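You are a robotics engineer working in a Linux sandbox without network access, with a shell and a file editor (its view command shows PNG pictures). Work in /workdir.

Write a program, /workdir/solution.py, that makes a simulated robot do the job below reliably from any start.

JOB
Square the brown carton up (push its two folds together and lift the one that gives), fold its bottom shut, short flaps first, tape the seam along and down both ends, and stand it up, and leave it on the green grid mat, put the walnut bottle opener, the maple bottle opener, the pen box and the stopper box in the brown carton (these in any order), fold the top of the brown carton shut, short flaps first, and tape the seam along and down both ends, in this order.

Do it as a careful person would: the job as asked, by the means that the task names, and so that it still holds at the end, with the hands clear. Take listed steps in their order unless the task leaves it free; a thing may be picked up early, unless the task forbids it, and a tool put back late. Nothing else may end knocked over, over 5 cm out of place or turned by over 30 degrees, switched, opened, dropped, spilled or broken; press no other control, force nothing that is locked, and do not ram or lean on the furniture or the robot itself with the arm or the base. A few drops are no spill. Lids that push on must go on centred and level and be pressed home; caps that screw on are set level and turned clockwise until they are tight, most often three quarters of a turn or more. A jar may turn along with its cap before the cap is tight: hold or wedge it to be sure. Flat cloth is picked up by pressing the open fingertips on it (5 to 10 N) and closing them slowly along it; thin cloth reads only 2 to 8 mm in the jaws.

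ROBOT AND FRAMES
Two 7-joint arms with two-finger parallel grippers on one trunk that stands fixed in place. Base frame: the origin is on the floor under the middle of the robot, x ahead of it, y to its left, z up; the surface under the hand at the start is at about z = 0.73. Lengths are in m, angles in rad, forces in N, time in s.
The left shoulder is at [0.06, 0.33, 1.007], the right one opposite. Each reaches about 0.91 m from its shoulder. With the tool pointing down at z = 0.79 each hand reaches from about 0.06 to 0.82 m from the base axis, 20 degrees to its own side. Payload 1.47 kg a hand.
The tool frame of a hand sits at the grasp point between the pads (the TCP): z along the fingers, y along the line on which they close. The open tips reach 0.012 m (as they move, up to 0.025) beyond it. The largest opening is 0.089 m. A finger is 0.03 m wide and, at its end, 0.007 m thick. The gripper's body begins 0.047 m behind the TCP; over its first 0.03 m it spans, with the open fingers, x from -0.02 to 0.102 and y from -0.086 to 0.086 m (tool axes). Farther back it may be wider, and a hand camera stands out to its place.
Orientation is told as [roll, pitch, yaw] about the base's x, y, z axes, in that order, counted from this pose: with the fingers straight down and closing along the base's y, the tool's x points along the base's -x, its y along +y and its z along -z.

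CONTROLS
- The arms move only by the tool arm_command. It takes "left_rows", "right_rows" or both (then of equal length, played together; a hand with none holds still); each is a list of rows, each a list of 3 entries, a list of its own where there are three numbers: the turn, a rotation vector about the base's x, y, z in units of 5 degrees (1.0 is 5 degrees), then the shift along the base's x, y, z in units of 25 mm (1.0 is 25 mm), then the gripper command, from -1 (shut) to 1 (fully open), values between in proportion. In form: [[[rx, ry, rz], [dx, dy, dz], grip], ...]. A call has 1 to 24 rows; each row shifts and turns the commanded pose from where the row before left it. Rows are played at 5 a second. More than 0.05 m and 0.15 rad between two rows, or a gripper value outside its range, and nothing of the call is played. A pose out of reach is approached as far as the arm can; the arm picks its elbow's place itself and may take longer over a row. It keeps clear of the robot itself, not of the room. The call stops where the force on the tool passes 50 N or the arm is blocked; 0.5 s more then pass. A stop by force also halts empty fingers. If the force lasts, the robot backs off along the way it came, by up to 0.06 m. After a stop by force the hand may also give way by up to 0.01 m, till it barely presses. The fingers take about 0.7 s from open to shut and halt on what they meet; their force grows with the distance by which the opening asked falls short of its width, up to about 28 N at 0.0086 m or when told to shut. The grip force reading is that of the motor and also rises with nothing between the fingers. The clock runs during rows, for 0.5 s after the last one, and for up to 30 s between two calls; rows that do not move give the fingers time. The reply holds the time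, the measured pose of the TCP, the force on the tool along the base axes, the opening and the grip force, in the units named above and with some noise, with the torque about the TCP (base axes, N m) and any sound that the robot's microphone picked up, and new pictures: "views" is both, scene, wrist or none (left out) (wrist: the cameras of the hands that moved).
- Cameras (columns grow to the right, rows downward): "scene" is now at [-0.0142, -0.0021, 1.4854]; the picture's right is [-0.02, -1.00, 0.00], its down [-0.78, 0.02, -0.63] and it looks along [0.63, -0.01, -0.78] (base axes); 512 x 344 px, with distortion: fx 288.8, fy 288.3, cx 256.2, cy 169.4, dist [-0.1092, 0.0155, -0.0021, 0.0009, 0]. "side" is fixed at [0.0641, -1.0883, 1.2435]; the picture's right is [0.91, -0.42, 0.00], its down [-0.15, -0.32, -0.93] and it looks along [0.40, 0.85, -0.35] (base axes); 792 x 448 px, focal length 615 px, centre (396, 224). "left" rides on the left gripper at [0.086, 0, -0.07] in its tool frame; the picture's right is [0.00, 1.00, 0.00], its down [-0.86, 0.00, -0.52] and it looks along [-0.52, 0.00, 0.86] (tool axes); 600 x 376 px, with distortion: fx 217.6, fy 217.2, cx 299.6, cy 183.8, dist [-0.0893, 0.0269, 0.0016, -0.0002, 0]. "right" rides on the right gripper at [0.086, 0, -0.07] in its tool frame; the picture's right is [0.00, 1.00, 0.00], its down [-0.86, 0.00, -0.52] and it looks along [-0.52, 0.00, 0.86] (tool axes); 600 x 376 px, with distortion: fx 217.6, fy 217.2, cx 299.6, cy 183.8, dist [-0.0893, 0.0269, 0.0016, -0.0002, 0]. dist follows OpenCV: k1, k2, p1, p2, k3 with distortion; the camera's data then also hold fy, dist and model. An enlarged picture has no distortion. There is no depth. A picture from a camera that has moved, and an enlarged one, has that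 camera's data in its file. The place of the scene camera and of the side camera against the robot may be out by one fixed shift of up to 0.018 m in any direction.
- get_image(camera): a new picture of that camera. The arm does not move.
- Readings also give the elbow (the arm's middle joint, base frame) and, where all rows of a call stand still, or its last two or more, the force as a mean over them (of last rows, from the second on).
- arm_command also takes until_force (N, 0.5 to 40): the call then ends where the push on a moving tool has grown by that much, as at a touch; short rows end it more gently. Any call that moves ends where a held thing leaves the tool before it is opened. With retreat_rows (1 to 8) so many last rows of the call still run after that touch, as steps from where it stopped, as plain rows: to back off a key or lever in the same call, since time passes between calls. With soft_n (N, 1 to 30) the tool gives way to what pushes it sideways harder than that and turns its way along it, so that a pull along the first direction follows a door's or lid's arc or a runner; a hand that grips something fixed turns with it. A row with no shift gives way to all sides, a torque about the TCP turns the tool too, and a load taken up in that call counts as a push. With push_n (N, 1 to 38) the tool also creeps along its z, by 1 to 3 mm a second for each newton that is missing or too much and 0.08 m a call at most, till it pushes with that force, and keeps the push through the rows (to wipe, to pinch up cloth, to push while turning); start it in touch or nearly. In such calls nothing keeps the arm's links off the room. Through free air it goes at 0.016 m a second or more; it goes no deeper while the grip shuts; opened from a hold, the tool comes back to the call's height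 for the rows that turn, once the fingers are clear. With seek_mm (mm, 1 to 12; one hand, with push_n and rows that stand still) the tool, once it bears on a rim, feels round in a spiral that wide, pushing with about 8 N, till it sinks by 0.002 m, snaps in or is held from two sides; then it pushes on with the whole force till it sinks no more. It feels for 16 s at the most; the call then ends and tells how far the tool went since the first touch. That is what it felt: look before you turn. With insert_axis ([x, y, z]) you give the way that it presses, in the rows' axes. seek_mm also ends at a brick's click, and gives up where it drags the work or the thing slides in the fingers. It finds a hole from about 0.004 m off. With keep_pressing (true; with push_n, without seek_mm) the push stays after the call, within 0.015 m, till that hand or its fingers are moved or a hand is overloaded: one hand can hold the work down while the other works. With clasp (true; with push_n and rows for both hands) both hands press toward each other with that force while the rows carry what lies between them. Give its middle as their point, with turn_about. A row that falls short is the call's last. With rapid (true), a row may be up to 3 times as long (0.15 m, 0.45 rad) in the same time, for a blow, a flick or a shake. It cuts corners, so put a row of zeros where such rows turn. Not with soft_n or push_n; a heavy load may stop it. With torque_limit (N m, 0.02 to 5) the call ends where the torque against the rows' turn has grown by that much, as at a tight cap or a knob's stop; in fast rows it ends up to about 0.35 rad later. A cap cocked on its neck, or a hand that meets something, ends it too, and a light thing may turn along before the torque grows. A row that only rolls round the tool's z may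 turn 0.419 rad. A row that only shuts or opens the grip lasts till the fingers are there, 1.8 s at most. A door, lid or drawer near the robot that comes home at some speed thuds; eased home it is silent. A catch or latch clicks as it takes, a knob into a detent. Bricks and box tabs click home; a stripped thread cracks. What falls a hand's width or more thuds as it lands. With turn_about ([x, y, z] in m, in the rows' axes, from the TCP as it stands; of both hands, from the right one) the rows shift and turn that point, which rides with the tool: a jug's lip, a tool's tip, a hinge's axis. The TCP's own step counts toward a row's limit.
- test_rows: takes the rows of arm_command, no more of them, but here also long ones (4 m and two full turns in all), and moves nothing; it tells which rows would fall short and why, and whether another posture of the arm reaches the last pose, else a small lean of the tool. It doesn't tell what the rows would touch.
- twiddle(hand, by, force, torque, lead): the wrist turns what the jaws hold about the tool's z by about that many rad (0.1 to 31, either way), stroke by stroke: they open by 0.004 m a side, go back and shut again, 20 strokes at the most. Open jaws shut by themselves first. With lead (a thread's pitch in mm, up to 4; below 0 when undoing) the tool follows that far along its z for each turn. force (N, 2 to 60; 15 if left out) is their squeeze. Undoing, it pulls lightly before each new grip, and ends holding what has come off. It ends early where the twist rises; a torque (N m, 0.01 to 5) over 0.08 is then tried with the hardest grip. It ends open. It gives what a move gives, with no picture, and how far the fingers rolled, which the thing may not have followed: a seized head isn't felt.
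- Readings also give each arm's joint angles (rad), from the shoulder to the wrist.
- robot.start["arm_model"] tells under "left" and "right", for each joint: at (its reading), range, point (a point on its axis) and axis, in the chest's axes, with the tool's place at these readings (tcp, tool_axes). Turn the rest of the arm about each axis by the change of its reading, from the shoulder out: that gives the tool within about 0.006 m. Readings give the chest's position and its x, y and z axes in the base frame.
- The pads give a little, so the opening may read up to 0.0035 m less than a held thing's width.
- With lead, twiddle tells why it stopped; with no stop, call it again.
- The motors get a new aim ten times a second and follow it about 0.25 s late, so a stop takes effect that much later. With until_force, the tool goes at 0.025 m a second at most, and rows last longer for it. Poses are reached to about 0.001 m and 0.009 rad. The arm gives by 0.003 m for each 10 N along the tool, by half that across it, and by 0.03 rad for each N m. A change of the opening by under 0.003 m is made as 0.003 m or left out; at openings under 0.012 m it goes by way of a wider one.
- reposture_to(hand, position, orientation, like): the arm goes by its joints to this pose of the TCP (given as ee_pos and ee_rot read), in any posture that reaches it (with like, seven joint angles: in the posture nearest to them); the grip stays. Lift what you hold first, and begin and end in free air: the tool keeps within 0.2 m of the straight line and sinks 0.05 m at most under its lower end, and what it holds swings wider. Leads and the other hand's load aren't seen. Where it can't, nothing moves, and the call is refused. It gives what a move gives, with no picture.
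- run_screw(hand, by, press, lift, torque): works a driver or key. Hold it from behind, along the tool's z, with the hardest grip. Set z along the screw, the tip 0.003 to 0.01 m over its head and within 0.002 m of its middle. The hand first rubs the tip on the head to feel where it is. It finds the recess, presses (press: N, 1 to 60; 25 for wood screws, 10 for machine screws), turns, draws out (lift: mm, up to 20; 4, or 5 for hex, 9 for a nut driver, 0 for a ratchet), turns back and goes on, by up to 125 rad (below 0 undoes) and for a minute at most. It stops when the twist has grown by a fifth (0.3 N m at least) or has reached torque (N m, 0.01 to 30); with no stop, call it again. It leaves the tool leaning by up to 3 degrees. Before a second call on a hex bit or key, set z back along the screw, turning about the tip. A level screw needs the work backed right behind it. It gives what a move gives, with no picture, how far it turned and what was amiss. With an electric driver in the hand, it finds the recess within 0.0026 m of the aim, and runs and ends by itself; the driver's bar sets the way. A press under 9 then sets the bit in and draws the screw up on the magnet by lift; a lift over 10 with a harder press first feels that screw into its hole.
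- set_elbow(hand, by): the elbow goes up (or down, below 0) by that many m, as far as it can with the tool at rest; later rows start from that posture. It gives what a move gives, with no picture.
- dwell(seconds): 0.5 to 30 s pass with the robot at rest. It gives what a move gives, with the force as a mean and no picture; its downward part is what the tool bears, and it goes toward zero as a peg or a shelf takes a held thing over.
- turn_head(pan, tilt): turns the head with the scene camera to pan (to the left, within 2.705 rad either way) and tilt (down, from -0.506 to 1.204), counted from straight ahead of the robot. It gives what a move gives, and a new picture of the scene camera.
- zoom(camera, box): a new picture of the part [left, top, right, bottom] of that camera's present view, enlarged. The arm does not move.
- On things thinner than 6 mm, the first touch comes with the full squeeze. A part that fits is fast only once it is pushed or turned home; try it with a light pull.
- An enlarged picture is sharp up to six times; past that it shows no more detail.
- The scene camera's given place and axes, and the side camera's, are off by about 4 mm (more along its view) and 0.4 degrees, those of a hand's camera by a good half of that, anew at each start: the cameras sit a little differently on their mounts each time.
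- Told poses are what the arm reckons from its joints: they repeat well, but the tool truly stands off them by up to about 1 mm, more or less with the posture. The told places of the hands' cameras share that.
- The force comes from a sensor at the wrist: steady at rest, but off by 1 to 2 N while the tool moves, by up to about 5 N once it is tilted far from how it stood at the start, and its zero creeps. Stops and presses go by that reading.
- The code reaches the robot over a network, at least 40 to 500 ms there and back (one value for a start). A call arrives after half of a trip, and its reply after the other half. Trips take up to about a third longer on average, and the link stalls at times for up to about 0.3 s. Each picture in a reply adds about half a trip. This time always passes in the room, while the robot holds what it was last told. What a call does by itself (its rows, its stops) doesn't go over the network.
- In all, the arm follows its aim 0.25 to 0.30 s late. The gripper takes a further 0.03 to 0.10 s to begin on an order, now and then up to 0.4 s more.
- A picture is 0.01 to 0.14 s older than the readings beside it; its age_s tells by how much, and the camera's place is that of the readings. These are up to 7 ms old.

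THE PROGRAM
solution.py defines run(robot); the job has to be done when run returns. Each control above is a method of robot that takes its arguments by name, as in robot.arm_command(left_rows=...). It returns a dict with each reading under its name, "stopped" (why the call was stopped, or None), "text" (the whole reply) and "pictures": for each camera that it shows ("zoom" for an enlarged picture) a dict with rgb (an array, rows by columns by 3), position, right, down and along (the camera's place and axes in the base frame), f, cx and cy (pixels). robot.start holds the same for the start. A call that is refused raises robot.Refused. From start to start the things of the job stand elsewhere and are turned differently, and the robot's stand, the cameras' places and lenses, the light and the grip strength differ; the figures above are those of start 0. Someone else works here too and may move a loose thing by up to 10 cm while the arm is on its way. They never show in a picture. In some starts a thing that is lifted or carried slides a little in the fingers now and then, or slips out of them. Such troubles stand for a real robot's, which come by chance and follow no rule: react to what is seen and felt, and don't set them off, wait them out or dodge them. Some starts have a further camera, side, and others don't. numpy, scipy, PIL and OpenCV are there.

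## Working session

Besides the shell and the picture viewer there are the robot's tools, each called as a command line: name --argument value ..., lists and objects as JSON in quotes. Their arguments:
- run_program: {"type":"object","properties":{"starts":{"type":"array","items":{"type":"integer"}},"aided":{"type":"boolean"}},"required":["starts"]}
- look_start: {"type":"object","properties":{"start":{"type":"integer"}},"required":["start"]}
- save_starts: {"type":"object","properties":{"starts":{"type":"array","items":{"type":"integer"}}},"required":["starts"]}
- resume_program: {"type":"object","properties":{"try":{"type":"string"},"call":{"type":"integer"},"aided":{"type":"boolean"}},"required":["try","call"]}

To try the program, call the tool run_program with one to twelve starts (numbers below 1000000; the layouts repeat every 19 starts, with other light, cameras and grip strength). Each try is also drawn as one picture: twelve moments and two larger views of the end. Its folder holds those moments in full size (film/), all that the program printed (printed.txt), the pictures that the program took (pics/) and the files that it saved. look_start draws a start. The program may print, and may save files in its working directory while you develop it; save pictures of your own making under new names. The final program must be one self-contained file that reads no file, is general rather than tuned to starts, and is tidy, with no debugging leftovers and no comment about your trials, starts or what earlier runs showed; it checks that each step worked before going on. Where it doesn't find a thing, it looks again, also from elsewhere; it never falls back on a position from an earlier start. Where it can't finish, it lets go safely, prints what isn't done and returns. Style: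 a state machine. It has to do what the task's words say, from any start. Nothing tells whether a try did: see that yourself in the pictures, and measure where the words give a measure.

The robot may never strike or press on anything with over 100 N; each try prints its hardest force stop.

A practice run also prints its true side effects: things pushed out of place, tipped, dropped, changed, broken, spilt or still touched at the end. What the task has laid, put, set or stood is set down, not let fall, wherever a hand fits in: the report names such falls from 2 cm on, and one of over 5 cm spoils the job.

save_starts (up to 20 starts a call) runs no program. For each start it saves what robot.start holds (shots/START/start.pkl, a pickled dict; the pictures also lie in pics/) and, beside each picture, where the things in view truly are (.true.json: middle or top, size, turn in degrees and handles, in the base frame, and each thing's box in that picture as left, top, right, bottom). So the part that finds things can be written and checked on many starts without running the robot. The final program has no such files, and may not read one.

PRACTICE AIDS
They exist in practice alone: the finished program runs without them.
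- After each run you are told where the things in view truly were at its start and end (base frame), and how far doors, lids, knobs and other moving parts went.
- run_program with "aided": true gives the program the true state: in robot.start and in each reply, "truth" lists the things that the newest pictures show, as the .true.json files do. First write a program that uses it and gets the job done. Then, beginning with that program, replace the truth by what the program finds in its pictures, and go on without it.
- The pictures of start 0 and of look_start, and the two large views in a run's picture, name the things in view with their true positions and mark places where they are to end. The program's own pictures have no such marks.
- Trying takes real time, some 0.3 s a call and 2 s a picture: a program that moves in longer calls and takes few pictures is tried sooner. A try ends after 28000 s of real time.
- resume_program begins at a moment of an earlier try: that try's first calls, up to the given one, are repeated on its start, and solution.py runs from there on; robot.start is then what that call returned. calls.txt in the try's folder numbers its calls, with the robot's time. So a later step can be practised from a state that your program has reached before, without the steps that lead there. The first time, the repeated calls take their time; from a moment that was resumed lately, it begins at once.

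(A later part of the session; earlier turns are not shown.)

View /workdir/tmp/m.png

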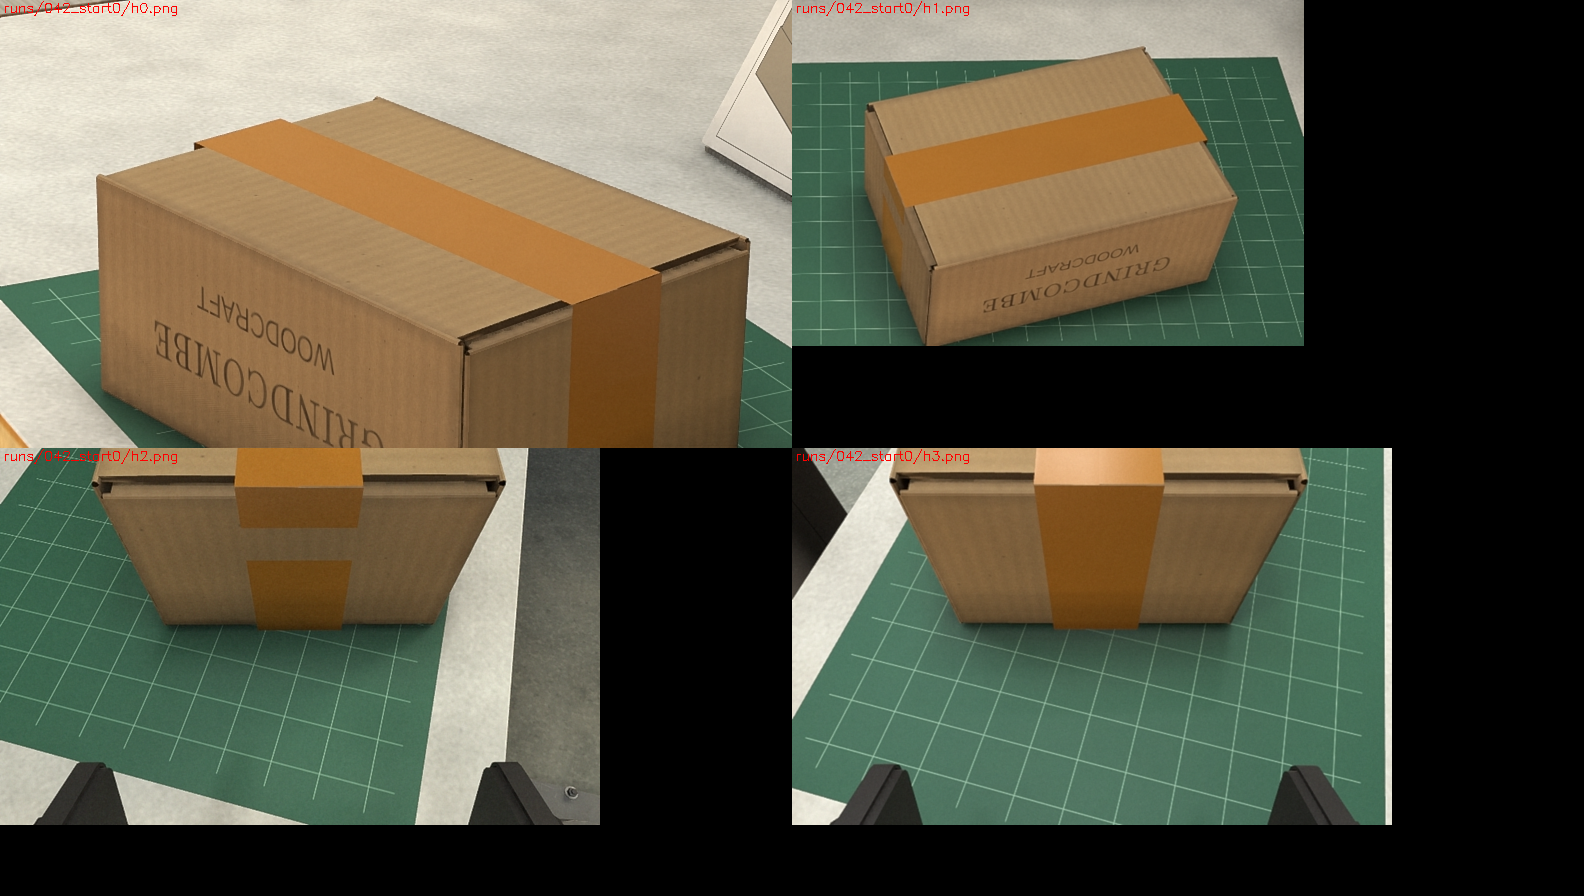

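```bash
cd /workdir && ls && wc -l src/*.py dev.py
```

```text
__pycache__
dev.py
exp_flip.py
exp_overfold.py
exp_short.py
exp_square.py
lib.py
main.py
pics
runs
shots
solution.py
src
start0
tapelib.py
tmp
tools
  291 src/a_base.py
   16 src/b_things.py
    4 src/c_eyes.py
  458 src/d_job.py
  109 dev.py
  878 total
```

```bash
cd /workdir && cat src/a_base.py src/b_things.py src/c_eyes.py
```

```text
"""Squares, tapes, fills and closes a carton with two arms and a tape gun."""
from collections import namedtuple
from itertools import product

import cv2
import numpy as np
from scipy.spatial.transform import Rotation

DEG = np.pi / 180
EX, EY, EZ = np.eye(3)
HANDS = ('left', 'right')
SIDE = {'left': 1, 'right': -1}
HAND_DOWN = np.diag([-1.0, 1.0, -1.0])
WIDEST = 0.089
FINGER_HALF = 0.015
WRIST, REACH = 0.247, 0.705
TABLE = 0.73

# The carton, between the middles of its boards.
HALF_LONG, HALF_WIDE, HALF_HIGH, FLAP, BOARD = 0.1118, 0.077, 0.048, 0.076, 0.0036
WORK_YAW = 15
MAT_HALF = (0.15, 0.225)

# The tape gun in its own frame: x from the handle to the nose, z up as it lies.
GUN_HEIGHT = 0.029
GUN_GRASP = np.array([-0.055, -0.017, 0.005])
GUN_ROLLER = np.array([0.141, -0.051, 0.0])
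ROLLER_RADIUS = 0.012


class Trouble(Exception):
    """A step did not go as planned."""


# ---------------------------------------------------------------- geometry

def vec(*numbers):
    return np.array(numbers, float)


def unit(v):
    return np.asarray(v, float) / np.linalg.norm(v)


def sin(degrees):
    return np.sin(degrees * DEG)


def cos(degrees):
    return np.cos(degrees * DEG)


def turn(axis, degrees):
    return Rotation.from_rotvec(np.asarray(axis, float) * degrees * DEG).as_matrix()


def turn_vector(rotation):
    return Rotation.from_matrix(rotation).as_rotvec()


def tool(along, camera):
    """The hand's axes, with its fingers along one direction and its camera toward another."""
    z = unit(along)
    x = unit(camera - z * (camera @ z))
    return np.column_stack([x, np.cross(z, x), z])


def leaning(camera, toward, degrees):
    """A hand that points down, with its wrist leaning toward a level direction."""
    return turn(unit(np.cross(EZ, toward)), degrees) @ tool(-EZ, camera)


def tip_reach(width):
    """How far the fingertips stand beyond the TCP at an opening."""
    return np.interp(width, [0, 0.03, 0.05, 0.07, WIDEST], [0.025, 0.025, 0.023, 0.019, 0.012])


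class Place:
    """A level frame: where a thing is and how it is turned."""

    def __init__(self, x, y, z, yaw, shear=90.0):
        self.point, self.yaw, self.shear = vec(x, y, z), yaw, shear
        self.axes = turn(EZ, yaw)
        self.ex, self.ey, _ = self.axes.T

    def at(self, x, y, z):
        return self.point + self.axes @ vec(x, y, z)

    def local(self, points):
        return (points - self.point) @ self.axes


# ---------------------------------------------------------------- motion

class Chain:
    """The kinematics of one arm, used to pick postures that keep clear of the joints' limits."""

    def __init__(self, model, chest, chest_axes):
        self.zero = np.array(model['at'])
        self.low, self.high = np.array(model['range']).T
        self.points = chest + np.array(model['point']) @ chest_axes
        self.axes = np.array(model['axis']) @ chest_axes
        self.tcp = chest + np.array(model['tcp']) @ chest_axes
        self.tool = (np.array(model['tool_axes']) @ chest_axes).T

    def forward(self, joints):
        turns = Rotation.from_rotvec(self.axes * (joints - self.zero)[:, None]).as_matrix()
        rotation, shift, points, axes = np.eye(3), np.zeros(3), [], []
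        for point, axis, turned in zip(self.points, self.axes, turns):
            points.append(rotation @ point + shift)
            axes.append(rotation @ axis)
            shift, rotation = shift + rotation @ (point - turned @ point), rotation @ turned
        tcp = rotation @ self.tcp + shift
        return tcp, rotation @ self.tool, np.vstack([np.cross(axes, tcp - points).T, 0.3 * np.array(axes).T])

    def room(self, joints):
        return np.minimum(joints - self.low, self.high - joints).min()

    def solve(self, point, axes, seed, ease=True):
        """The joint angles near the seed that reach a pose, eased off their limits; None if there are none."""
        joints = np.clip(seed, self.low, self.high)
        for count in range(0 if ease else 15, 60):
            tcp, rotation, jacobian = self.forward(joints)
            error = np.r_[point - tcp, 0.3 * turn_vector(axes @ rotation.T)]
            if count >= 15 and np.linalg.norm(error) < 3e-4:
                return joints
            inverse = jacobian.T @ np.linalg.inv(jacobian @ jacobian.T + 1e-4 * np.eye(6))
            away = (np.exp(5 * (self.low - joints)) - np.exp(5 * (joints - self.high))) * (count < 15)
            step = inverse @ (error - jacobian @ away) + away
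            joints = np.clip(joints + step * min(1, 0.3 / (np.abs(step).max() + 1e-9)), self.low, self.high)
        return None


class Aim:
    """A waypoint of a hand; what is left out stays as it is."""

    def __init__(self, point=None, axes=None, width=None, rows=1):
        self.point, self.axes, self.width, self.rows = point, axes, width, rows


class Arms:
    """Keeps the commanded poses of the hands and turns waypoints into rows."""

    def __init__(self, robot):
        self.robot = robot
        self.reading = robot.start
        chest = np.array(robot.start['chest position']), np.array(robot.start['chest axes'])
        self.chain = {hand: Chain(robot.start['arm_model'][hand], *chest) for hand in HANDS}
        self.point, self.axes = {}, {}
        self.opening = {hand: self.width(hand) for hand in HANDS}
        for hand in HANDS:
            self.sync(hand)

    def pose(self, hand):
        turned = Rotation.from_euler('xyz', self.reading[hand + '_ee_rot']).as_matrix()
        return np.array(self.reading[hand + '_ee_pos']), turned @ HAND_DOWN

    def force(self, hand):
        return np.array(self.reading[hand + '_ft_force'])

    def width(self, hand):
        return self.reading[hand + '_gripper_width']

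    def joints(self, hand):
        return np.array(self.reading[hand + '_joint angles'])

    def spare_reach(self, hand, aim):
        """How much farther from the shoulder the wrist could be in a pose."""
        return REACH - np.linalg.norm(aim.point - WRIST * aim.axes[:, 2] - self.chain[hand].points[1])

    def heard(self, sound):
        return any(line.startswith('heard') and sound in line for line in self.reading['text'].splitlines())

    def sync(self, hand):
        self.point[hand], self.axes[hand] = self.pose(hand)

    def _rows(self, paths, step, swing):
        """Cuts the paths into rows; each row comes with the state that it ends in."""
        state = {hand: (self.point[hand], self.axes[hand], self.opening[hand]) for hand in paths}
        rows = {hand: [] for hand in paths}
        for index in range(max(map(len, paths.values()))):
            legs, count = {}, 1
            for hand, path in paths.items():
                aim = path[index] if index < len(path) else Aim()
                point, axes, width = state[hand]
                shift = np.zeros(3) if aim.point is None else aim.point - point
                twist = np.zeros(3) if aim.axes is None else turn_vector(aim.axes @ axes.T)
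                legs[hand] = shift, twist, width if aim.width is None else aim.width
                length = max(np.linalg.norm(shift) / step, np.linalg.norm(twist) / swing)
                count = max(count, aim.rows, int(np.ceil(length - 1e-6)))
            for hand, (shift, twist, width) in legs.items():
                grip = float(np.clip(2 * width / WIDEST - 1, -1, 1))
                row = [(twist / count / (5 * DEG)).tolist(), (shift / count / 0.025).tolist(), grip]
                for _ in range(count):
                    point, axes, _ = state[hand]
                    state[hand] = point + shift / count, turn(twist, 1 / count / DEG) @ axes, width
                    rows[hand].append((row, state[hand]))
        return rows

    def move(self, step=0.04, swing=0.12, rest=0, touch=None, **paths):
        """Runs each named hand through its waypoints. Tells whether a touch ended the move."""
        paths = {hand: list(path) for hand, path in paths.items()}
        if rest:
            longest = max(map(len, paths.values()))
            for path in paths.values():
                path += [Aim()] * (longest - len(path)) + [Aim(rows=rest)]
        rows = self._rows(paths, step, swing)
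        options = {} if touch is None else {'until_force': touch}
        for first in range(0, max(map(len, rows.values())), 24):
            part = {hand: rows[hand][first:first + 24] for hand in rows}
            try:
                self.reading = self.robot.arm_command(
                    **{hand + '_rows': [row for row, _ in part[hand]] for hand in part}, **options)
            except self.robot.Refused as refusal:
                raise Trouble(f'a move was refused: {refusal}')
            for hand in part:
                self.point[hand], self.axes[hand], self.opening[hand] = part[hand][-1][1]
            if self.reading['stopped']:
                for hand in HANDS:
                    self.sync(hand)
                if touch is not None:
                    return True
                raise Trouble(f"a move was stopped: {self.reading['stopped']}")
            for hand in part:
                self._check_arrival(hand)
        return False

    def _check_arrival(self, hand):
        slack = 0.005 + 0.0008 * np.linalg.norm(self.force(hand))
        miss = np.linalg.norm(self.pose(hand)[0] - self.point[hand])
        if miss > slack:
            self.sync(hand)
            if miss > 0.03:
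                raise Trouble(f'the {hand} hand fell short by {miss:.3f} m')

    def go(self, hand, *path, **options):
        return self.move(**{hand: path}, **options)

    def shift(self, hand, by, **options):
        return self.go(hand, Aim(self.point[hand] + by), **options)

    def wind(self, hand, aim, **options):
        """Goes straight to a pose in free air, rolling the wrist the way round that keeps it off its limit."""
        point, axes, chain = self.point[hand], self.axes[hand], self.chain[hand]
        normal = np.cross(axes[:, 2], aim.axes[:, 2])
        tilt = np.arctan2(np.linalg.norm(normal), axes[:, 2] @ aim.axes[:, 2]) / DEG
        normal = normal / (np.linalg.norm(normal) + 1e-12)
        roll = turn_vector((turn(normal, tilt) @ axes).T @ aim.axes)[2] / DEG

        def path(degrees):
            return [Aim(point + (aim.point - point) * k, turn(normal, tilt * k) @ axes @ turn(EZ, degrees * k), aim.width)
                    for k in np.linspace(0, 1, int(abs(degrees) / 25) + 2)[1:]]

        def room(waypoints):
            joints = self.joints(hand)
            for waypoint in waypoints:
                joints = chain.solve(waypoint.point, waypoint.axes, joints, ease=False)
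                if joints is None:
                    return -1.0
            return chain.high[6] - abs(joints[6])

        short, long = path(roll), path(roll - np.copysign(360, roll))
        self.go(hand, *(short if room(short) >= min(0.3, room(long)) else long), **options)

    def swing_to(self, hand, point, axes, like):
        """Goes by the joints to a pose in free air, in the posture nearest to the given one."""
        angles = Rotation.from_matrix(axes @ HAND_DOWN).as_euler('xyz')
        solved = self.chain[hand].solve(point, axes, np.array(like))
        like = like if solved is None else solved
        try:
            self.reading = self.robot.reposture_to(
                hand=hand, position=point.tolist(), orientation=angles.tolist(), like=[float(q) for q in like])
        except self.robot.Refused as refusal:
            raise Trouble(f'a change of posture was refused: {refusal}')
        self.sync(hand)
        if self.reading['stopped']:
            raise Trouble(f"a change of posture was stopped: {self.reading['stopped']}")

    def press(self, hand, way, newtons, free, stiffness, most):
        """Creeps along a direction till the push over the free reading is as asked. Returns the way gone."""
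        gone = 0.0
        for _ in range(14):
            lack = newtons + (self.force(hand) - free) @ way
            if -0.4 * newtons < lack < 0.2 * newtons:
                return gone
            step = np.clip(lack / stiffness, -0.004, 0.004)
            gone += step
            if gone > most:
                break
            self.shift(hand, step * way, rest=2)
        raise Trouble(f'the {hand} hand found nothing to press on')


GUN_HOLD = tool(-EZ, -EX)

# A good's size; its berth in the carton; where along it and at what pitch it is held; the hand's roll in the berth.
Good = namedtuple('Good', 'size berth offset pitch roll')
GOODS = {
    'maple bottle opener': Good((0.128, 0.048, 0.022), (-0.016, -0.039), -0.033, 15, 10),
    'stopper box': Good((0.095, 0.044, 0.038), (0.034, 0.052), 0.014, 0, -18),
    'walnut bottle opener': Good((0.128, 0.048, 0.022), (-0.016, -0.039), -0.033, 15, 10),
    'pen box': Good((0.15, 0.04, 0.026), (-0.016, -0.028), -0.026, 15, 10),
}


def outline(place, size):
    return [place.at(i * size[0] / 2, j * size[1] / 2, 0) for i, j in ((1, 1), (-1, 1), (-1, -1), (1, -1))]


class Eyes:
    pass
```

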